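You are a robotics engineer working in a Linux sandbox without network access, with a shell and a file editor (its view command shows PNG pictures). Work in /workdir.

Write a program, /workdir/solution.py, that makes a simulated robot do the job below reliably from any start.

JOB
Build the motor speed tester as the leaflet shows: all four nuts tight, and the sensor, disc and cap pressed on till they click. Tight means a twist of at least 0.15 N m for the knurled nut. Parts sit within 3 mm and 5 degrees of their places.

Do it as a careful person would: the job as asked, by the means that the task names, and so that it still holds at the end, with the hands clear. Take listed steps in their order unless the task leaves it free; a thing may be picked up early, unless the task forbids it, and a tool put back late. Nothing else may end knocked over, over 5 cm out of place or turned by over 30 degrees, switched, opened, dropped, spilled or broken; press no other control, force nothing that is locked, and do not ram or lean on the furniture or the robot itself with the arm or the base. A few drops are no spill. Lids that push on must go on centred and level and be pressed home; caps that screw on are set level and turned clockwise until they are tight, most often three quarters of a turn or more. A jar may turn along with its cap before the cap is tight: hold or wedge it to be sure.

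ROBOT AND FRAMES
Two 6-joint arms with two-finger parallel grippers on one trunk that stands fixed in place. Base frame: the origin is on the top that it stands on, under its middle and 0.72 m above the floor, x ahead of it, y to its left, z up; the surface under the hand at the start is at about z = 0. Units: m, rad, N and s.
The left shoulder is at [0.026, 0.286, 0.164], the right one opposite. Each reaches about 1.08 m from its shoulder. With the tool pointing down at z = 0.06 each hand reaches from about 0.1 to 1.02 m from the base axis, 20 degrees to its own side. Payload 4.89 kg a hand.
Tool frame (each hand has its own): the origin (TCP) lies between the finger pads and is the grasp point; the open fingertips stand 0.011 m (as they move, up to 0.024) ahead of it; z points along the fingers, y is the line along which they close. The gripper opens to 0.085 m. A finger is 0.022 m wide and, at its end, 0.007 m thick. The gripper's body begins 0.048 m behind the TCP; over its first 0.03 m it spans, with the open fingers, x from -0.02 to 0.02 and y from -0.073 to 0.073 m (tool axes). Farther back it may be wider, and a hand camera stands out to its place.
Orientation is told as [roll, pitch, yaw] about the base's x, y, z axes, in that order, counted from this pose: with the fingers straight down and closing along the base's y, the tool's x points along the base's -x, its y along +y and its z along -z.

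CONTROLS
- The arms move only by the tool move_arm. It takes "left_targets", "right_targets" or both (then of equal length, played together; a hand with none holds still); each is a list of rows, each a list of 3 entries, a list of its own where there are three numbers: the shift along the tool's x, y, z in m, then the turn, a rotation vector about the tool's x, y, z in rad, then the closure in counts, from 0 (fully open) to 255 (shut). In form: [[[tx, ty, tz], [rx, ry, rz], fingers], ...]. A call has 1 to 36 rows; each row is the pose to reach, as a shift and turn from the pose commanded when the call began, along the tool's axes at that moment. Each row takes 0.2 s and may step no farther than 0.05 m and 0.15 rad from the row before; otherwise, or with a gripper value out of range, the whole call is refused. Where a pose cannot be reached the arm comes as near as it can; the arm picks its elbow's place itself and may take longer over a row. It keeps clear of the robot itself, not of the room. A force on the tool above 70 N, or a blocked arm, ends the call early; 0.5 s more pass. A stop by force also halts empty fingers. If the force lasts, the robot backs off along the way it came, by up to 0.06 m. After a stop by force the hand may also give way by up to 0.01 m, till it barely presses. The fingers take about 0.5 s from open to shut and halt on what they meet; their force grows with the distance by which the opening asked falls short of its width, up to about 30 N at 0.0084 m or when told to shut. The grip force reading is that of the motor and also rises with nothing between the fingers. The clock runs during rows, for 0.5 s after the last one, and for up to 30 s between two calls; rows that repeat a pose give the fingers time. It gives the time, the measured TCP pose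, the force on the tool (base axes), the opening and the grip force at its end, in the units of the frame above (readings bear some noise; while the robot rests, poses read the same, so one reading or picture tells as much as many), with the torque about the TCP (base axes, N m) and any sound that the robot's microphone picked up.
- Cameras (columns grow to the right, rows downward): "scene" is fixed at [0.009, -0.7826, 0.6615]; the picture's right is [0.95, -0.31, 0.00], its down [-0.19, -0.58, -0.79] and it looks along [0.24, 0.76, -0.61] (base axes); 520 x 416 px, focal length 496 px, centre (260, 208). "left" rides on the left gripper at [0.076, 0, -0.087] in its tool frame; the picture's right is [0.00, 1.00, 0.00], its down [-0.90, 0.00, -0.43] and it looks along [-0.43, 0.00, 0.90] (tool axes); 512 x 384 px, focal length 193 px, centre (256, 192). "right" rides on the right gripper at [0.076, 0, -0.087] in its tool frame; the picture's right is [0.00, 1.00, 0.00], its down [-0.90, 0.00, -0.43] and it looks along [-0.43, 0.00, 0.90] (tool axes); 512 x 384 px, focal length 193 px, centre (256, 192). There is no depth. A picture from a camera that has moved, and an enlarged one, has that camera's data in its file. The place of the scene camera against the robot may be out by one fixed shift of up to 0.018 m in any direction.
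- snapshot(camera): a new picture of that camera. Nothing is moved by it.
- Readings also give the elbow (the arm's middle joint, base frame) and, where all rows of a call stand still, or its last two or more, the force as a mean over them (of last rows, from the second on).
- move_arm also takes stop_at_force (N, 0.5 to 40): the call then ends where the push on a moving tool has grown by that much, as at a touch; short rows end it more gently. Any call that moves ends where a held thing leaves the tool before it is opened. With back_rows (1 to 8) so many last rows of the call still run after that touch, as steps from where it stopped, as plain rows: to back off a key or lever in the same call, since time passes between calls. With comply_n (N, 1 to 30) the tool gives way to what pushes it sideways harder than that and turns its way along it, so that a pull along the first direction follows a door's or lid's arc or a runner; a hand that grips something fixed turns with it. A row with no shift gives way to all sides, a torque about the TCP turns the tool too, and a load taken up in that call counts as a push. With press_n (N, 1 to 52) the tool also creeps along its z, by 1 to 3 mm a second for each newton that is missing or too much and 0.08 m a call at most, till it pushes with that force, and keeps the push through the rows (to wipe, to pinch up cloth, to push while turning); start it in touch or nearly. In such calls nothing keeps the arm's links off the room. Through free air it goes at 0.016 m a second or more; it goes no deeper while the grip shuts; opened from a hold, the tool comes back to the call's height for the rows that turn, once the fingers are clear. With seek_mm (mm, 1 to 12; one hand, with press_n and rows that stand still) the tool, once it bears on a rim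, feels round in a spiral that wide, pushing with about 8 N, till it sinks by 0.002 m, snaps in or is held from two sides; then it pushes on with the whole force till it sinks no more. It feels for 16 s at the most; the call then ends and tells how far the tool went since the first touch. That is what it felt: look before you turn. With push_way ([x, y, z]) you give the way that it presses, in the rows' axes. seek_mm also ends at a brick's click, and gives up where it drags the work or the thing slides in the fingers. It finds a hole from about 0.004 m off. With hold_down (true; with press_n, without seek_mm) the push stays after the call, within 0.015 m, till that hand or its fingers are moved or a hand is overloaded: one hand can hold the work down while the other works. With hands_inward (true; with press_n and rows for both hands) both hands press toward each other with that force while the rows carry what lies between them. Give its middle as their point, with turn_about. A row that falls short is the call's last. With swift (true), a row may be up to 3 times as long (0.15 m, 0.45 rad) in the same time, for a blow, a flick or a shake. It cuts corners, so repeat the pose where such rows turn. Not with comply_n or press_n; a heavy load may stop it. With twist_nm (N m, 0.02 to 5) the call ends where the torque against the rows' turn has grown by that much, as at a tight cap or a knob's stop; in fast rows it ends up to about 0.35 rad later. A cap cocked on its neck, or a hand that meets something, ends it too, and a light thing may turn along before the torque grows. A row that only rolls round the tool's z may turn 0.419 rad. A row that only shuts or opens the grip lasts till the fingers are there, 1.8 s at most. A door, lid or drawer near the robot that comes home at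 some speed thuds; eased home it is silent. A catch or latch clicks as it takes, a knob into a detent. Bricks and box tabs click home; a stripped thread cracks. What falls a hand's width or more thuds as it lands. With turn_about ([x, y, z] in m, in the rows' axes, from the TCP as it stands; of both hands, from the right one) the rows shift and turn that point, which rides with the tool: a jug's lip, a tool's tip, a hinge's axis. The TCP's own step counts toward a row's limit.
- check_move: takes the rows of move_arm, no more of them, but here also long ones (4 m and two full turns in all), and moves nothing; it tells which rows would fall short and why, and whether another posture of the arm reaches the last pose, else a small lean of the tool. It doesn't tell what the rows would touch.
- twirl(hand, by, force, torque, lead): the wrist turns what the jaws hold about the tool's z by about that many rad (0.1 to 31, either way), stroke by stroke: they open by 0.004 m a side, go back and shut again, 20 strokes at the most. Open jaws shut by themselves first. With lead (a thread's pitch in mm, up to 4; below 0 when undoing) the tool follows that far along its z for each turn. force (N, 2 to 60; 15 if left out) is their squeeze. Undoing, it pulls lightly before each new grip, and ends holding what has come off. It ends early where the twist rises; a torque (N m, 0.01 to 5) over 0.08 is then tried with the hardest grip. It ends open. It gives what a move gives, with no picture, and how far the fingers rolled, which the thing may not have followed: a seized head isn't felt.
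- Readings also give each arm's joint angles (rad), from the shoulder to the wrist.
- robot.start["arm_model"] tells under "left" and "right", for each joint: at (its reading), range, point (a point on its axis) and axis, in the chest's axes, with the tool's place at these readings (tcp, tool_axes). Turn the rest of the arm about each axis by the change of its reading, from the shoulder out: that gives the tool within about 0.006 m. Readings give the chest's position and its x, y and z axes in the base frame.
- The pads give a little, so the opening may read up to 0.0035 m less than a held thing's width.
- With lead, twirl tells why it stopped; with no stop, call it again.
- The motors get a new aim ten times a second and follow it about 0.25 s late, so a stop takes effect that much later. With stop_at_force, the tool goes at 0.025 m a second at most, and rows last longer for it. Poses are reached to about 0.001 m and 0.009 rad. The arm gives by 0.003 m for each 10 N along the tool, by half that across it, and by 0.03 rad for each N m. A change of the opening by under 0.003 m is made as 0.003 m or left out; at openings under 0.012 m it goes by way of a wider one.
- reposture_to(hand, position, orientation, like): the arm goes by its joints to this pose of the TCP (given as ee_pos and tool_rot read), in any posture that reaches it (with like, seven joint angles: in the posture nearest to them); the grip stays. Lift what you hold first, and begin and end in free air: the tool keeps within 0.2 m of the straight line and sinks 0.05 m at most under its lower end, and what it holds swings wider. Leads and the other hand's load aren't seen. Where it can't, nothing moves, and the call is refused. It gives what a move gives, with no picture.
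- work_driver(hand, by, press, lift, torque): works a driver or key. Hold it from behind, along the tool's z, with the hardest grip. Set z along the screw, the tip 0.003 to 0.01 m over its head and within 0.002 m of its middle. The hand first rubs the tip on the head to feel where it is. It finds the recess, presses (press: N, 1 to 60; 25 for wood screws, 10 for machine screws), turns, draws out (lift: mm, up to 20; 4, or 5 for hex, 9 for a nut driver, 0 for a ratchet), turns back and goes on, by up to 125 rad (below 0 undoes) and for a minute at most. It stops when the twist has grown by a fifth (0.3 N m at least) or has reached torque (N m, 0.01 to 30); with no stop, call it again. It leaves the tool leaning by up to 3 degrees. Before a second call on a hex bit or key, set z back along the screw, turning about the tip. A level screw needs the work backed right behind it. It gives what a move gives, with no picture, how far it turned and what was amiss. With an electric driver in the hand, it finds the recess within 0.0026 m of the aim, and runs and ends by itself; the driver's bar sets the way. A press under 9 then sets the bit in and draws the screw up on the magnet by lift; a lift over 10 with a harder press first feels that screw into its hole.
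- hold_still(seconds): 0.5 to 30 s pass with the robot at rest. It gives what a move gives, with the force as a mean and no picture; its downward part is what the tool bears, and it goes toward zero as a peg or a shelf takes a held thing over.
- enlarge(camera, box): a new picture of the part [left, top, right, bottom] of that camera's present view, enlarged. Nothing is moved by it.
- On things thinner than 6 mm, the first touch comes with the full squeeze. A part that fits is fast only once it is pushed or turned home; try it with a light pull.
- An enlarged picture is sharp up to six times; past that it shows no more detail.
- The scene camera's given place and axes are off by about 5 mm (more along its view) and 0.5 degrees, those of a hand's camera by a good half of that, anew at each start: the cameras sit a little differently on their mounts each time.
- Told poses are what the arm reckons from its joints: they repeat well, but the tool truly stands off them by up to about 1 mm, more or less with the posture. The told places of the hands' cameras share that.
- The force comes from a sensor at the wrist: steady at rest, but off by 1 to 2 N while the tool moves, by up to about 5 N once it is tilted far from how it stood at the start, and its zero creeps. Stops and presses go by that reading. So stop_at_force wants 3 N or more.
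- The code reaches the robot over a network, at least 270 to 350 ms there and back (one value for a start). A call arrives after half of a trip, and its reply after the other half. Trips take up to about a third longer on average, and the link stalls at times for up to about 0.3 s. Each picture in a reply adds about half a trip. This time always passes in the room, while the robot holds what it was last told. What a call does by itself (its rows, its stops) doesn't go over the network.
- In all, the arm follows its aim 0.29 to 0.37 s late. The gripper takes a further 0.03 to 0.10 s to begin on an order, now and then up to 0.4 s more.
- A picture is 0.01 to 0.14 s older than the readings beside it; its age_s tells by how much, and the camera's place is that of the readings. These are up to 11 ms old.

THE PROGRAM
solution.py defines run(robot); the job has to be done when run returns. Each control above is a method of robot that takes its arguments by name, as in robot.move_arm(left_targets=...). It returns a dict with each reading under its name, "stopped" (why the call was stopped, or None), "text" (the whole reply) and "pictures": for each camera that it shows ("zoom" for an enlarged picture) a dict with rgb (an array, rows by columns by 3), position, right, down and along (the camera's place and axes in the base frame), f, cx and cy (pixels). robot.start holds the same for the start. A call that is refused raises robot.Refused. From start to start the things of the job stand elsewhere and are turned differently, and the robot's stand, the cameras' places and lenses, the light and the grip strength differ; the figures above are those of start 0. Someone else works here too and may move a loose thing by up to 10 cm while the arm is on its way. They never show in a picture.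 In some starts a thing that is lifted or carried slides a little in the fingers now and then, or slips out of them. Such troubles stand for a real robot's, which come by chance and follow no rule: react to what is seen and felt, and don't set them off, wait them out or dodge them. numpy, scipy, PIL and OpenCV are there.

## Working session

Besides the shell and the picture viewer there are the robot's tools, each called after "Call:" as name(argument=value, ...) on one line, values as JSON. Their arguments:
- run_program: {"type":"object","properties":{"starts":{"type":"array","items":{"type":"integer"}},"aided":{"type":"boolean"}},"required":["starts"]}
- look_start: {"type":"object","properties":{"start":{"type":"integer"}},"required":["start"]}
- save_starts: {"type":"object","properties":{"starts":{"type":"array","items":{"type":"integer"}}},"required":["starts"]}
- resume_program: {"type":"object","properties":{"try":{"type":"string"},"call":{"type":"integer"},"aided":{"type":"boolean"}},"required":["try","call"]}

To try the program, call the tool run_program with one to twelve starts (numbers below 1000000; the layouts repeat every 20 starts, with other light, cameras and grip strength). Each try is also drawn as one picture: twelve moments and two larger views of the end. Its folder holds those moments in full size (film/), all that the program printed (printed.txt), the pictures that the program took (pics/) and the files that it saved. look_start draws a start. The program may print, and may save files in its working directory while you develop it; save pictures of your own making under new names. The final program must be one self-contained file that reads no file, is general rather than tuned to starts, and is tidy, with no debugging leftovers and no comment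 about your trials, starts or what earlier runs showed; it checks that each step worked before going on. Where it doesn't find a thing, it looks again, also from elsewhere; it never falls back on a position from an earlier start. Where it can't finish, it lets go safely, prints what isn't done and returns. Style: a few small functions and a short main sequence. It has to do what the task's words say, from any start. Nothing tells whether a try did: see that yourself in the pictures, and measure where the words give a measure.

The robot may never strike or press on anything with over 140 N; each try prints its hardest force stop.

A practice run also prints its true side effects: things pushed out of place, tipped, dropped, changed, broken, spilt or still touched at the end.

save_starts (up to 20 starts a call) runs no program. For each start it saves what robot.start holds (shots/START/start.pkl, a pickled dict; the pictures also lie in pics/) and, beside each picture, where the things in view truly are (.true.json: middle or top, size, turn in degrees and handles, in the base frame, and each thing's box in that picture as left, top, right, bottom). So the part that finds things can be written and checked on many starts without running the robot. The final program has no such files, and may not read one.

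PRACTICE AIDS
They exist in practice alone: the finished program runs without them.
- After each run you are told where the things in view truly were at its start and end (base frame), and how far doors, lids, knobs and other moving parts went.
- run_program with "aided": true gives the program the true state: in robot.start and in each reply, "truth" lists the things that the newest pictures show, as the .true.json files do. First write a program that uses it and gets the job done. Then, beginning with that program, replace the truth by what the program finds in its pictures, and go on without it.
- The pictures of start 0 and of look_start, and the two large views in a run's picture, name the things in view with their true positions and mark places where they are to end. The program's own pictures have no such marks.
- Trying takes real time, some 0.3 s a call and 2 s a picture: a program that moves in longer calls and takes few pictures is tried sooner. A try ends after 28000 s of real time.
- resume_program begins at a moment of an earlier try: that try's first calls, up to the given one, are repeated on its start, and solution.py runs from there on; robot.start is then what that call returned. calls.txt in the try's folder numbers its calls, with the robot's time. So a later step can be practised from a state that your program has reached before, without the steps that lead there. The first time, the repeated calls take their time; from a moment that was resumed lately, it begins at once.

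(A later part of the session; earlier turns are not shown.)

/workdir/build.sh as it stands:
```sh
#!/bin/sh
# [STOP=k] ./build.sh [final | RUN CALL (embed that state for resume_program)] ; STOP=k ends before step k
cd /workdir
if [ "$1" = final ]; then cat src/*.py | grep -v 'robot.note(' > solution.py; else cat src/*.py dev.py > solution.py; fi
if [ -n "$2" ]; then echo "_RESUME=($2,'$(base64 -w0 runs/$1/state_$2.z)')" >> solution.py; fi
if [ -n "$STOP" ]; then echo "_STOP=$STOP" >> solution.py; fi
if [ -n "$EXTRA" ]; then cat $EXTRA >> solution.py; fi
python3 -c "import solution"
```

```bash
cd /workdir && cat src/e_bench.py src/f_hold.py
```

```text
# ---------------------------------------------------------------- the bench

CAMERA = pose(-0.076, 0, 0.087)
TURNS = np.arange(24) * PI / 12
SAFE_Z = 0.145
STATIONS = (0.24, -0.29), (0.46, -0.29), (0.46, 0), (0.24, 0), (0.46, 0.29), (0.24, 0.29)
PARTS = {BOARD: 1, PLATE: 1, NUT: 4, MOTOR: 1, SENSOR: 1, DISC: 1, CAP: 1}
SEEN, SURE, PLAIN = 0.45, 0.65, 0.85  # shares of an outline that a picture has to show


class Bench:
    """The working arm, its camera, and all that is known to stand on the table."""

    def __init__(self, robot):
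        self.robot, self.mount = robot, np.zeros(6)
        self.middle = find_mat(View(robot.start["pictures"]["scene"], np.zeros(6)))
        sides = ("left", "right") if self.middle > 0 else ("right", "left")
        self.arm, self.idle = (Arm(robot, side) for side in sides)
        self.lens = View(robot.start["pictures"][self.arm.side], self.mount)
        self.lens.told = inv(self.arm.hand) @ self.lens.told
        self.scenery, self.loose, self.tester, self.held = [], [], [], None
        self.hazards, self.tried, self.survey, self.view, self.rounds = [], [], None, None, 0
        self.marks, self.changes = 1.0, []

    def things(self, but=None):
        return [thing for thing in self.scenery + self.loose + self.tester if thing is not but]

    def deck(self):
        """The part that tells best where the tester stands."""
        return [thing for thing in self.tester if thing.shape in (BASE, PLATE)][-1]

    def load(self, H):
        """What the hand holds, with the hand at H."""
        return [replace(self.held, pose=H @ self.held.pose)] if self.held else []

    def fingers(self, H):
        return Thing(gripper(round(1000 * max(self.arm.opening, self.arm.read("opening")))), H)

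    def clearance(self, H):
        return gap([self.fingers(H)] + self.load(H), self.things())

    def allows(self, H):
        """Whether the arm, with its load, can take this pose."""
        return (self.arm.reaches(H) and gap(self.load(H), self.arm.body(H)) > 0.02
                and self.arm.swings_clear(H, self.things() + self.hazards))

    def go(self, H):
        """Travel to H, high and wide enough for the hand and its load to clear everything."""
        hang, ways = max([0.025] + [-part.lowest() for part in self.load(pose())]), []
        for top, wide in product(np.arange(SAFE_Z, 0.3, 0.025) + hang, (0, 0.3, 0.42)):
            up, level, down = self.arm.way(H, top, wide)
            faults = sum(not self.allows(P) or self.clearance(P) < 0.015 for P in level)
            ways.append((faults, up + level + down))
            if not faults:
                break
        self.arm.travel(min(ways, key=lambda way: way[0])[1])

    def look(self, thing=None, margin=0.012):
        """A picture from the hand; enlarged on the thing, if one is given."""
        arm = self.arm
        if thing is None:
            picture = self.robot.snapshot(camera=arm.side)["pictures"][arm.side]
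        else:
            points = moved(inv(arm.hand) @ thing.pose, thing.shape.edges)
            at, size = self.lens.pixels(points), np.array(self.lens.clear.shape[::-1])
            pad = margin * self.lens.focal / self.lens.depth(points).mean()
            half = np.clip(np.ptp(at, axis=0) / 2 + pad, size / 12, size / 2)
            middle = np.clip((at.min(0) + at.max(0)) / 2, half, size - half)
            box = [int(side) for side in np.r_[middle - half, middle + half]]
            picture = self.robot.enlarge(camera=arm.side, box=box)["pictures"]["zoom"]
        hand = Thing(gripper(max(0, round(1000 * arm.read("opening")) - 2)), arm.hand)
        return View(picture, self.mount, [hand] + arm.body(arm.hand))

    def viewpoint(self, thing, roll=0.0, rise=0.0, aside=0.0):
        """A free pose of the hand, with about that roll, whose camera looks down on the thing."""
        top = moved(thing.pose, [0, 0, thing.shape.height])
        height = rise + max(0.26 - top[2], 0.14, 2 * thing.shape.radius)
        options = []
        for yaw, lean, up in product(TURNS, (0, 0.2, 0.4, 0.6), (0, 0.1)):
            H = pose(*top, yaw, lean) @ pose(-0.1 * height, aside, height + up) @ inv(CAMERA)
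            if self.arm.posture(H):
                options.append((4 * lean + 30 * up + abs(self.arm.posture(H)[1] - roll), H))
        for _, H in sorted(options, key=lambda option: option[0]):
            if self.allows(H) and self.clearance(H) > 0.02:
                return H
        raise Failed(f"there is no place from which to look at the {thing.shape.name}")

    def spot(self, thing, spread=None, margin=0.012):
        """The thing where a new picture from here shows it, or None."""
        self.view = self.look(thing, margin)
        seen = measure(thing, [self.view], spread, self.things(but=thing) + self.load(self.arm.hand))
        if seen.score > SEEN and (not seen.shape.smooth or self.view.shows_colour(seen)):
            return seen

    def inspect(self, thing, spread=None):
        """The thing where it is seen from close above, if need be from two sides, or None."""
        for roll, aside in (0, 0), (1.6, 0.04):
            self.go(self.viewpoint(thing, roll, aside=aside))
            if seen := self.spot(thing, spread, 0.03 if thing.shape.radius < 0.04 else 0.012):
                return seen

    def place_tester(self, deck):
        """Move the whole tester along with its deck."""
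        shift = deck.pose @ inv(self.deck().pose)
        if abs(yaw_of(shift)) > PI / 2:
            shift = deck.pose @ pose(yaw=PI) @ inv(self.deck().pose)
        for thing in self.tester:
            thing.pose = shift @ thing.pose

    def follow_tester(self):
        deck = self.spot(self.deck(), (0.004, 0.004, 0, 0, 0, 0.03))
        if not deck:
            raise Failed("the tester is not where it was")
        self.place_tester(deck)

    def calibrate_on(self, thing):
        views = []
        for stance in (0, 0.1, 0), (-1.6, 0, 0), (0, 0, 0.07), (0, 0, -0.07), (1.6, 0, 0):
            self.go(self.viewpoint(thing, *stance))
            views.append(self.look(thing, 0.02))
        calibrate(thing, views)

    def look_round(self):
        """Picture the table from the robot's middle outward, as far as the shoulder swings clear."""
        views, shift = [], 0.03 * np.sin(np.array([2, 1]) * self.rounds)
        self.rounds += 1
        for x, y in STATIONS + shift:
            H = pose(x, self.middle - self.arm.sign * y, 0.38, 0, 0.18) @ inv(CAMERA)
            if self.allows(H):
                self.go(H)
                views.append(self.look())
                views[-1].mask(views[-1].cover + self.load(H))
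                near = Survey(views, self.arm.shoulder[1], 0.206, (0.246, 0.4))
                self.hazards = [thing for shape, least in ((BASE, 0.42), (MOTOR, 0.5))
                                for thing in near.candidates(shape, 1) if thing.score > least]
        if not self.scenery:
            leaflets = find_leaflets(views, self.middle)
            self.scenery = leaflets + [Thing(WALL, leaflet.pose) for leaflet in leaflets]
        for view in views:
            view.mask([thing for thing in self.scenery if thing.shape is LEAFLET])
        return views

    def find_base(self, views):
        for guess in Survey(views, self.middle).candidates(BASE, 4):
            if base := self.inspect(guess, (0.01, 0.01, 0.008, 0, 0, 0.06)):
                self.tester = [Thing(BASE, pose(*base.pose[:2, 3], 0, yaw_of(base.pose)))]
                return self.calibrate_on(self.deck())
        raise Failed("the base is not to be seen")

    def find_tester(self, views):
        """Look for the tester where it stood and then nearby. A part lying on it may hide it."""
        deck, before = self.deck(), replace(self.deck())
        guesses = Survey(views, self.middle).candidates(deck.shape, 2, [deck.pose[2, 3].round(3)])
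        for guess in [before] + [guess for guess in guesses if apart(guess.pose, deck.pose) < 0.15]:
            self.place_tester(guess)
            seen = self.inspect(deck, (0.01, 0.01, 0, 0, 0, 0.06))
            if seen and (guess is before or seen.score > SURE):
                return self.place_tester(seen)
        self.place_tester(before)

    def take_stock(self):
        """Look round, find the tester, and list the parts that lie loose and the places that changed."""
        hand, views = self.arm.hand, self.look_round()
        posts = [part for part in self.loose if part.shape is POST and part.pose[2, 3] < 0.004]
        self.loose = []
        (self.find_tester if self.tester else self.find_base)(views)
        for view in views:
            view.mask(self.tester)
        self.survey, self.hazards = Survey(views, self.middle), []
        self.changes = sorted(self.survey.changes(self.marks), key=partial(apart, hand))
        self.marks = np.minimum(self.marks, self.survey.marks())
        taken = [thing.shape.upright for thing in self.tester + self.load(pose())]
        for shape, count in PARTS.items():
            self.loose += self.survey.candidates(shape, count - taken.count(shape))
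        if taken.count(POST) < 4:
            self.loose += posts + [Thing(POST, self.loose[0].pose @ pose(x / 1000, y / 1000, 0.008))
                                   for x, y in PEGS]

    def recognise(self, shape, place):
        """Such a part, standing or fallen, where a close picture shows one about this place; or None."""
        patch = Thing(PATCH, pose(*place[:2, 3]))
        self.go(self.viewpoint(patch))
        view, fits = self.look(patch), []
        near = Survey([view], place[1, 3], place[0, 3], (0.07, 0.07))
        floors = [0.0, 0.012] + [0.112] * (self.deck().shape is PLATE and apart(place, self.deck().pose) < 0.15)
        for kind in [shape] + [kind for kind in shape.falls if kind not in OVERTURNED.values()]:
            fits += [measure(guess, [view], np.maximum(kind.play, [0, 0, 0.005 * (guess.pose[2, 3] > 0), 0, 0, 0]),
                             self.tester) for guess in near.candidates(kind, 2, floors) if guess.score > 0.25]
        for fit in sorted(fits, key=lambda fit: -fit.score):
            if (fit.score > {POST: 0.8, MOTOR: 0.55}.get(shape, SURE) and (not shape.tint or view.shows_colour(fit))
                    and all(apart(fit.pose, part.pose) > 0.008 for part in self.tester if part.shape is shape)):
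                return fit

    def find(self, part):
        """A part that is believed to lie loose, as it is seen from close by; None if it is not there."""
        seen, shape = self.inspect(part), part.shape.upright
        self.loose = [thing for thing in self.loose if thing is not part]
        if not seen or seen.score < PLAIN and shape.falls:
            seen = self.recognise(shape, part.pose)
            seen = seen and self.inspect(seen)
        return seen and self.enlist(seen)

    def enlist(self, part):
        """List a part that the last picture shows, turned and the way up that its key tells."""
        shape = part.shape.upright
        if part.shape in OVERTURNED and self.view.mottled(replace(part, shape=OVERTURNED[shape])):
            part.shape = OVERTURNED[shape]
        elif part.shape in (PLATE, MOTOR, DISC):
            poses, merits = key_merits(part, [self.view])
            part.pose = poses[merits.argmax()]
        self.loose = [part] + [thing for thing in self.loose if thing.shape.upright is not shape
                               or shape in (POST, NUT) and apart(thing.pose, part.pose) > 0.012]
        return part

    def find_all(self, shape, fell):
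        """The loose parts of this shape, one by one. After a fall, the places that changed come first."""
        places = self.changes + [self.deck().pose @ pose(x) for x in (-0.05, 0.05)]
        strays = (self.recognise(shape, place) for place in places)
        known = (part for part in list(self.loose) if part.shape.upright is shape)

        def others():
            yield from (guess for guess in self.survey.candidates(shape, 3) if guess.score > 0.3)

        guesses = chain(strays, known, others()) if fell else chain(known, others(), strays)
        return filter(None, map(self.find, filter(None, guesses)))


# ---------------------------------------------------------------- taking hold and putting down

@dataclass
class Grip:
    """The hand's pose in a part's own axes, the width between the pads and the opening before."""
    pose: np.ndarray
    width: float
    opening: float


HOLDS = {  # where the fingertips meet, and the widths at even turns round the part
    BASE: ((-0.08, 0, 0.045), [0.006] * 2),
    POST: ((0, 0, 0.068), [0.015] * 4),
    PLATE: ((0, 0, 0.001), [0.058] * 2),
    NUT: ((0, 0, 0.004), [0.022] * 24),
    MOTOR: ((0, -0.001, 0.089), [0.008, 0.010] * 2),
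    SENSOR: ((0, 0, 0.009), [0.028, 0.022] * 2),
    DISC: ((0, 0, 0.0055), [0.025] * 24),
    CAP: ((0, 0, 0.003), [0.026] * 24),
    POST_DOWN: ((0, 0, 0.002), [0.015] * 2),
    MOTOR_DOWN: ((-0.06, 0, 0.009), [0.034] * 2),
    NUT_DOWN: ((0.0025, 0, 0.0045), [0.022] * 2),
    NUT_OVER: ((0, 0, 0.002), [0.022] * 24),
    CAP_DOWN: ((0.002, 0, 0.006), [0.026] * 2),
    CAP_OVER: ((0, 0, 0.003), [0.026] * 24),
    SENSOR_LEANING: ((0, 0, 0.005), [0.028] * 2),
    SENSOR_DOWN: ((0, 0, 0.005), [0.028] * 2),
    SENSOR_STEEP: ((0, 0, 0.009), [0.022] * 2),
    SENSOR_ON_END: ((0, 0, 0.008), [0.022] * 2),
    SENSOR_OVER: ((0, 0, 0.003), [0.028] * 2),
}
LEANS = 0, 0.25, -0.25, 0.45, -0.45, 0.65, -0.65, 0.85, -0.85


def grips(shape, lean=0.0):
    """The ways to hold a part. A leaning hand takes it with the lower corner of its pads."""
    tips, widths = HOLDS[shape]
    for (k, width), room in product(enumerate(widths), (0.014, 0.008)):
        corner = raised(pose(*tips, 2 * PI * k / len(widths), lean), 0.002 * abs(lean))
        yield Grip(corner @ pose(-0.007 * np.sign(lean), 0, tip_length(width)), width, width + room)


def strain(bench, H, opening, but=None):
    """How awkward a pose of the hand is; infinite where it can't be taken."""
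    if not all(bench.allows(H @ pose(z=back)) for back in (0, 0.06, 0.12)):
        return np.inf
    hands = [Thing(gripper(round(1000 * opening)), H @ pose(z=back)) for back in (0, 0.04, 0.08)]
    room = gap(hands, bench.things(but))
    if room < 0.001 or hands[0].lowest() < -0.002:
        return np.inf
    return 0.01 / room + 0.1 * bench.arm.posture(H)[1] ** 2


def clutter(view, H, opening):
    """How much there is to be seen where the fingers would come down."""
    ys = opening / 2 + np.arange(0.001, 0.017, 0.001)
    spots = np.array(list(product(np.arange(-0.013, 0.014, 0.001), np.r_[-ys, ys], [-0.02])))
    return np.linalg.norm(lookup(view.field, view.pixels(moved(H, spots))[None]), axis=2).mean()


def ranked_grips(bench, part, leans=(0.0,)):
    """The grips by which the part can be taken from where it lies: upright, easy and untried ones first."""
    def cost(grip):
        H = part.pose @ grip.pose
        return (strain(bench, H, grip.opening, part) + 8 * clutter(bench.view, H, grip.opening)
                + 0.006 / (grip.opening - grip.width)
                + 3 * sum(abs(step_to(H, tried) * [9, 9, 9, 1, 1, 1]).max() < 0.1 for tried in bench.tried))

    for lean in leans:
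        options = sorted(((cost(grip), grip) for grip in grips(part.shape, lean)), key=lambda pair: pair[0])
        yield from (grip for price, grip in options if price < np.inf)


def grasp(bench, part, grip):
    """Close the fingers on a part, after a last look at it."""
    arm = bench.arm
    arm.opening = grip.opening
    bench.tried.append(part.pose @ grip.pose)
    bench.go(part.pose @ grip.pose @ pose(z=0.12))
    arm.straight(part.pose @ grip.pose @ pose(z=0.045))
    seen = bench.spot(part, (0.003, 0.003, 0, 0, 0, part.shape.play[5] / 4))
    if not seen:
        raise Failed(f"the {part.shape.name} is no longer there")
    H = seen.pose @ grip.pose
    arm.straight(H @ pose(z=0.035))
    if not arm.straight(H, stop_at_force=6) and step_to(H, arm.hand)[2] > 0.002:
        raise Failed("something is in the fingers' way")
    arm.set_fingers(0)
    if abs(arm.read("opening") - grip.width) > 0.003:
        raise Failed(f"the fingers did not close on the {part.shape.name}")
    x, _, z = step_to(arm.hand, H)[:3]
    return Thing(part.shape, pose(x, 0, z) @ inv(grip.pose), pivot=grip.pose)


def pick(bench, part, grip):
    arm = bench.arm
    bench.held = grasp(bench, part, grip)
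    bench.loose.remove(part)
    H = arm.aim
    arm.straight(raised(H, 0.025), stop_at_force=15)
    if not arm.straight(H @ pose(z=0.08) if tilt_of(H) < 0.1 else raised(H @ pose(z=0.05), 0.025)):
        raise Failed(f"the {part.shape.name} did not come along")


def measure_held(bench):
    """See how the part sits in the fingers, and whether it has slid along them."""
    hand = bench.arm.hand
    part = bench.load(hand)[0]
    views, turn = [bench.look(part)], min(0.02, part.shape.period)
    if part.shape in (POST, SENSOR):  # between the pads, their size does not tell their depth
        seen = measure(part, views, (0.004, 0.002, 0, 0, 0, turn))
        if seen.score < SEEN or step_to(part.pose @ part.pivot, seen.pose @ part.pivot)[0] < -0.0022:
            seen = measure(part, views, (0.0001, 0.002, 0.012, 0, 0, turn))
    else:
        seen = measure(part, views, (0.004, 0.003, 0.008, 0, 0.05 * (part.shape.radius > 0.04), turn))
    if seen.score < SEEN:
        raise Failed(f"the {part.shape.name} does not sit well in the fingers")
    bench.held.pose = inv(hand) @ seen.pose


def let_go(bench):
    """Open the fingers a little and draw back."""
    bench.held = None
    bench.arm.set_fingers(bench.arm.read("opening") + 0.008)
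    bench.arm.straight(bench.arm.aim @ pose(z=0.06), stop_at_force=20)


def free_poses(bench, shape, near):
    """Poses within easy reach in which a part would stand clear of all that shows, the nearest first."""
    places = np.array(list(product(np.arange(0.15, 0.56, 0.015), bench.middle + np.arange(-0.4, 0.4, 0.015))))
    places = places[np.linalg.norm(places - bench.arm.shoulder[:2], axis=1) > 0.28 + shape.radius / 2]
    footprint = shape.skin[np.unique((shape.skin[:, :2] / 0.008).round(), axis=0, return_index=True)[1]]
    rooms = np.array([bench.survey.room(places[:, None] + moved(pose(yaw=yaw), footprint)[:, :2]).min(1)
                      for yaw in TURNS[::2]]).T.clip(0, 0.035)
    for k in np.argsort(np.linalg.norm(places - near[:2, 3], axis=1) - 20 * rooms.max(1)):
        if rooms[k].max() > 0.008:
            yield [pose(*places[k], 0, yaw) for yaw in TURNS[::2][rooms[k] > 0.8 * rooms[k].max()]]


def put_down(bench, keep_free=()):
    """Set the held part down on a free place."""
    arm, shape = bench.arm, bench.held.shape
    for poses in free_poses(bench, shape, arm.aim):
        hands = [P @ inv(bench.held.pose) for P in poses
                 if gap([Thing(shape, P)], [*bench.things(), *keep_free]) > 0.025]
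        hands = [raised(H, max(0, -bench.fingers(H).lowest())) for H in hands]
        strains = [strain(bench, H, arm.read("opening") + 0.008) for H in hands]
        if min(strains, default=np.inf) < np.inf:
            break
    else:
        raise Failed(f"there is no room to put the {shape.name} down")
    H = hands[np.argmin(strains)]
    bench.go(raised(H, 0.04))
    arm.straight(raised(H, -0.005), stop_at_force=4)
    if arm.hand[2, 3] - H[2, 3] > 0.015:
        raise Failed(f"something lies under the {shape.name}")
    foot = bench.load(arm.hand)[0].pose
    let_go(bench)
    bench.loose.insert(0, Thing(shape, pose(*foot[:2, 3], 0, yaw_of(foot))))
    return bench.loose[0]


def move_aside(bench, part, keep_free=()):
    """Take a part from an awkward place, with the hand leaning as far as it must, to an easy one."""
    for grip in ranked_grips(bench, part, LEANS):
        pick(bench, part, grip)
        return put_down(bench, keep_free)


def tip_up(bench, part):
    """Take a fallen part with the hand leaning toward its top, and set it down leaning the other way."""
    shape = part.shape
    if shape is shape.upright or part.pose[2, 3] > 0.005:
        return None
    part.pose = pose(*part.pose[:2, 3], 0, yaw_of(part.pose))
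    turn = tilt_of(shape.lie) - tilt_of(shape.tipped.lie)
    for grip in ranked_grips(bench, part, (turn / 2 + 0.15, turn / 2 + 0.05)):
        way = yaw_of(grip.pose)
        if not shape.period or abs(wrap(way, shape.period)) < 0.1:
            pick(bench, part, grip)
            bench.held = Thing(shape.tipped, bench.held.pose @ pose(yaw=way) @ shape.lie @ inv(shape.tipped.lie))
            return put_down(bench)


# ---------------------------------------------------------------- making room to work

def stud_reach(bench, base, studs=STUDS):
    """How far the nearest of these studs is from the arm's own axis, with the base at this pose."""
    return np.hypot(*(moved(base, rim(studs, 0) / 1000) - bench.arm.shoulder)[:, :2].T).min()


def swing(bench, base, way):
    """Poses of the base as it turns about its far end, until its near end is in easy reach."""
    path = [base.pose]
    while stud_reach(bench, path[-1], STUDS[:2]) < 0.262 and len(path) < 45:
        path.append(path[-1] @ pose(0.08, yaw=0.045 * way) @ pose(-0.08))
    return path


def stud_grips(bench, base, path):
    """The low grips on a near stud that the hand can keep all along this path."""
    fixed = [thing for thing in bench.things(but=base) if thing.shape.height > 0.04]
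    for lean, side in product(LEANS[3:], (0.025, -0.025)):
        for grip in grips(BASE, lean):
            grip.pose = pose(y=side) @ grip.pose
            hands = [Thing(gripper(20), P @ grip.pose) for P in path[::-3]]
            if (strain(bench, base.pose @ grip.pose, grip.opening) < np.inf
                    and all(bench.arm.reaches(hand.pose) for hand in hands) and gap(hands, fixed) > 0.005):
                yield grip


def draw_out(bench, base):
    """Swing the base's near end out to where the hand can stand upright over it."""
    base.pose = min((base.pose, base.pose @ pose(yaw=PI)), key=lambda P: stud_reach(bench, P, STUDS[:2]))
    plans = []
    for path in swing(bench, base, 1), swing(bench, base, -1):
        swept = [Thing(BASE, P) for P in path[:0:-3]]
        in_way = [thing for thing in bench.things(but=base) if gap(swept, [thing]) < 0.012]
        grip = next(stud_grips(bench, base, path), None)
        if grip and all(thing.shape in (NUT, MOTOR, SENSOR, DISC, CAP) for thing in in_way):
            plans.append((len(path) + 8 * len(in_way), path, swept, in_way, grip))
    if not plans:
        raise Failed("there is no room to draw the base out")
    _, path, swept, in_way, grip = min(plans, key=lambda plan: plan[0])
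    bench.robot.note("DRAG", base, len(path), Thing(BASE, path[-1]), Thing(BASE, grip.pose), *in_way)
    for part in filter(None, map(bench.find, in_way)):
        if not move_aside(bench, part, swept):
            raise Failed(f"the {part.shape.name} is in the base's way")
    hold = grasp(bench, base, grip)
    bench.arm.follow([bench.arm.aim @ hold.pose @ inv(path[0]) @ P @ inv(hold.pose) for P in path])
    end = bench.arm.hand @ hold.pose
    base.pose = pose(*end[:2, 3], 0, yaw_of(end))
    let_go(bench)


def make_room(bench):
    """Clear the sweep of the arm's shoulder, and bring the base within easy reach."""
    outmost = pose(0.24, bench.middle - bench.arm.sign * 0.35, 0.3)
    for _ in range(4):
        motors = [part for part in bench.loose if part.shape is MOTOR]
        if not bench.arm.swings_clear(outmost, motors):
            if motor := bench.find(motors[0]):
                move_aside(bench, motor)
        elif len(bench.tester) == 1 and stud_reach(bench, bench.deck().pose) < 0.245:
            draw_out(bench, bench.deck())
        else:
            return
        bench.take_stock()
    raise Failed("there is no room for the arm to work")


def gather(bench):
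    """Bring parts out from beside the arm's foot, before the tester bars the way there."""
    near = [part for part in bench.loose if apart(part.pose, pose(*bench.arm.shoulder)) < 0.17]
    for part in filter(None, map(bench.find, near)):
        move_aside(bench, part)
```

```bash
cd /workdir && cat src/g_build.py
```

```text
# ---------------------------------------------------------------- building

@dataclass(eq=False)
class Step:
    """A part, the part that takes it, its seat there, and how deep it goes in.

    Proud is how far above its seat it comes to rest before it is screwed or pressed home.
    """
    shape: Shape
    host: Shape
    seat: np.ndarray
    ways_round: int
    depth: float
    proud: float = 0.0


POST_STEPS = [Step(POST, BASE, pose(x / 1000, y / 1000, 0.014), 4, 0.106, 0.001) for x, y in STUDS]
STEPS = (POST_STEPS + [Step(PLATE, BASE, pose(z=0.104), 2, 0.016)]
         + [Step(NUT, BASE, pose(x / 1000, y / 1000, 0.112), 24, 0.008, 0.0055) for x, y in STUDS]
         + [Step(MOTOR, PLATE, pose(z=-0.061), 1, 0.076),
            Step(SENSOR, PLATE, pose(-0.039, 0, 0.001), 2, 0.007, 0.002),
            Step(DISC, MOTOR, pose(z=0.086), 1, 0.032, 0.002),
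            Step(CAP, DISC, pose(z=0.018), 24, 0.014, 0.002)])
ATTEMPTS = 7


def seats(bench, step):
    """The poses in which the step's part may end."""
    host = next(thing for thing in bench.tester if thing.shape is step.host)
    return [host.pose @ step.seat @ pose(yaw=2 * PI * k / step.ways_round) for k in range(step.ways_round)]


def nearest_seat(bench, step, P):
    return min(seats(bench, step), key=lambda seat: abs(yaw_of(inv(seat) @ P)))


def height(bench, step):
    """How far the held part is above its seat."""
    return (bench.load(bench.arm.hand)[0].pose - seats(bench, step)[0])[2, 3]


def easiest_seat(bench, step, hand, width):
    """The seat that is easiest to serve with the hand so placed on the part, or None."""
    options = [(strain(bench, seat @ hand, width + 0.008), seat) for seat in seats(bench, step)]
    cost, seat = min(options, key=lambda option: option[0])
    return seat if cost < np.inf else None


def fetch(bench, step, again):
    """Take up the step's part in such a way that it can go on its seat; if need be, stand it up first."""
    for part in bench.find_all(step.shape, fell=again):
        for _ in range(5):
            if part.shape is step.shape:
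                for grip in ranked_grips(bench, part, LEANS[:5] if step.shape is PLATE else [0]):
                    if easiest_seat(bench, step, grip.pose, grip.width) is not None:
                        return pick(bench, part, grip)
            placed = tip_up(bench, part) or move_aside(bench, part)
            part = placed and bench.find(placed)
            if not part:
                break
    raise Failed(f"no {step.shape.name} is to be seen within reach")


def line_up(bench, step):
    """Bring the held part just over its seat, going by fresh pictures of both."""
    def over_seat(height):
        return raised(nearest_seat(bench, step, seat) @ inv(bench.held.pose), step.depth + height)

    seat = easiest_seat(bench, step, inv(bench.held.pose), bench.arm.read("opening"))
    if seat is None:
        raise Failed(f"the {step.shape.name} can't be brought to its seat")
    H = over_seat(0.03)
    if step.shape.radius > 0.04:
        H = max((H @ pose(y=aside) for aside in (0.085, -0.085)),
                key=lambda P: bench.allows(P) * bench.clearance(P))
    bench.go(H)
    bench.follow_tester()
    measure_held(bench)
    if apart(H, over_seat(0)) > 0.01:
        bench.arm.straight(over_seat(0.03))
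    bench.arm.straight(over_seat(0.005))


def lower(bench, step):
    """Lower the part on to its seat, feeling for the hole wherever it catches."""
    arm = bench.arm
    for _ in range(4):
        arm.straight(raised(arm.aim, -height(bench, step) - 0.004), stop_at_force=8)
        before = height(bench, step)
        bench.robot.note("LEFT", step.shape.name, (1000 * step_to(nearest_seat(bench, step, bench.load(arm.hand)[0].pose), bench.load(arm.hand)[0].pose)).round(1))
        if before < step.proud + 0.0025:
            return
        arm.press(15, seek_mm=4)
        bench.robot.note("SOUGHT", step.shape.name, (1000 * step_to(nearest_seat(bench, step, bench.load(arm.hand)[0].pose), bench.load(arm.hand)[0].pose)).round(1))
        if before - height(bench, step) < 0.001:
            measure_held(bench)
    raise Failed(f"the {step.shape.name} does not go in")


def tighten(bench, step):
    """Run the nut down its stud until it is both down and tight."""
    arm = bench.arm
    for _ in range(6):
        arm.hear(bench.robot.twirl(hand=arm.side, by=31, torque=0.25, lead=1.0))
        bench.robot.note("TWIRLED", height(bench, step) * 1000, arm.reply["stopped"])
        if "twist" in (arm.reply["stopped"] or "") and height(bench, step) < 0.0025:
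            return
        z = arm.aim[2, 3] + max(0, 0.001 - height(bench, step))
        arm.straight(pose(*seats(bench, step)[0][:2, 3], z, yaw_of(arm.aim)))
    raise Failed("the nut does not come tight")


def click_home(bench, step):
    """Press the held part on until it clicks."""
    arm = bench.arm
    for force in 35, 50:
        arm.press(force)
        bench.robot.note("PRESSED", step.shape.name, height(bench, step) * 1000, arm.sounds)
        if re.search("snap|click", " ".join(arm.sounds)):
            return
    raise Failed(f"the {step.shape.name} did not click")


def look_at_seat(bench, step):
    """The step's part as it is seen on its seat, or None."""
    shape = step.shape
    bench.tester.append(Thing(shape, seats(bench, step)[0]))
    try:
        part = bench.inspect(bench.tester[-1], (0.004, 0.004, 0.008 * (shape is not NUT), 0, 0, shape.play[5]))
        if not part or part.score < SURE and not (shape is NUT and bench.view.shows_colour(part)):
            return None
        if shape is not PLATE:
            bench.follow_tester()
        return part
    finally:
        bench.tester.pop()


def take_at_seat(bench, step):
    """Take hold of the part again if it is on its seat already, and turn it square."""
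    part = look_at_seat(bench, step)
    for grip in ranked_grips(bench, part) if part else []:
        bench.held = grasp(bench, part, grip)
        seat = nearest_seat(bench, step, part.pose)
        if abs(yaw_of(inv(seat) @ part.pose)) > 0.03 and step.ways_round < 24:
            bench.arm.straight(raised(seat, height(bench, step)) @ inv(bench.held.pose))
        return True
    return False


def confirm(bench, step, foot):
    """See that the part, let go of at this pose, sits in its place; then count it to the tester."""
    part = look_at_seat(bench, step)
    if not part:
        raise Failed(f"the {step.shape.name} is not on its seat")
    seat = nearest_seat(bench, step, foot)
    miss = step_to(seat, part.pose)
    askew = wrap(miss[5], step.shape.period) if step.shape.period else 0
    bench.robot.note("CONFIRM", step.shape.name, (miss[:3] * 1000).round(1), np.degrees(askew).round(1))
    if np.hypot(*miss[:2]) > 0.0027 or miss[2] > 0.003 or abs(askew) > 0.055:
        raise Failed(f"the {step.shape.name} does not sit true")
    bench.tester.append(Thing(step.shape, seat @ pose(*miss[:2], 0, askew)))
    bench.arm.sounds.clear()


def turned_posts(bench):
    """The steps whose posts no longer stand square, before the plate covers them."""
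    bench.go(bench.viewpoint(bench.deck()))
    bench.follow_tester()
    for step in POST_STEPS:
        seat = seats(bench, step)[0]
        post = min(bench.tester, key=lambda thing: apart(thing.pose, seat))
        seen = bench.spot(post, (0.003, 0.003, 0, 0, 0, 0.7))
        if not seen or abs(wrap(yaw_of(inv(seat) @ seen.pose), PI / 2)) > 0.07:
            bench.tester.remove(post)
            return [step]
    return []


def fit(bench, step, again):
    """Take the step's part, set it on its seat, make it fast, and see that it sits there."""
    if bench.held or not (again and take_at_seat(bench, step)):
        if not bench.held:
            fetch(bench, step, again)
        line_up(bench, step)
        bench.arm.sounds.clear()
    lower(bench, step)
    foot = bench.load(bench.arm.hand)[0].pose
    if step.shape is NUT:
        tighten(bench, step)
    if step.shape in (SENSOR, DISC, CAP):
        click_home(bench, step)
    let_go(bench)
    confirm(bench, step, foot)


def back_off(bench):
    """Draw the hand back, letting go of whatever does not come along."""
    arm = bench.arm
    with suppress(Failed):
        if bench.held and arm.read("opening") > 0.003:
            if arm.straight(raised(arm.aim, 0.04), stop_at_force=12):
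                return
    let_go(bench)


def get_ready(bench, step, mishaps):
    """Know how things stand. After a mishap, draw back and look round anew."""
    if mishaps:
        back_off(bench)
    if mishaps or not bench.survey:
        bench.idle.stand_aside()
        bench.take_stock()
    if bench.held and (mishaps % 2 == 0 or bench.held.shape is not step.shape or tilt_of(bench.held.pose) > 0.1):
        put_down(bench)
    if not bench.held:
        make_room(bench)


def withdraw(bench):
    """Put down what the hand still holds, and lift the hand clear."""
    with suppress(Failed, bench.robot.Refused):
        back_off(bench)
        if bench.held:
            put_down(bench)
        bench.arm.straight(raised(bench.arm.aim, max(0, 0.28 - bench.arm.aim[2, 3])))


def run(robot):
    bench, todo, begun, mishaps = Bench(robot), list(STEPS), [], 0
    while todo and mishaps < ATTEMPTS and len(begun) < 3 * len(STEPS):
        try:
            get_ready(bench, todo[0], mishaps)
            if not begun and not bench.held:
                gather(bench)
            if todo[0].shape is PLATE and not bench.held:
                todo[:0] = turned_posts(bench)
            begun.append(todo[0])
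            fit(bench, todo[0], again=begun.count(todo[0]) > 1)
            todo, mishaps = todo[1:], 0
        except (Failed, robot.Refused) as trouble:
            print(f"While at the {todo[0].shape.name}: {trouble}.")
            mishaps += 1
    withdraw(bench)
    print("Not fitted: " + ", ".join(step.shape.name for step in todo) if todo else "The tester is built.")
```

```bash
cd /workdir && EXTRA=x_fall.py ./build.sh && tail -3 solution.py
```

```text
                fetch(bench,st,True); measure_held(bench); R.note('RECOVERED',shape.name,k,_tr(shape)); put_down(bench); break
            except (Failed,R.Refused) as e: R.note('ERR',shape.name,e)
    raise _Stop
```

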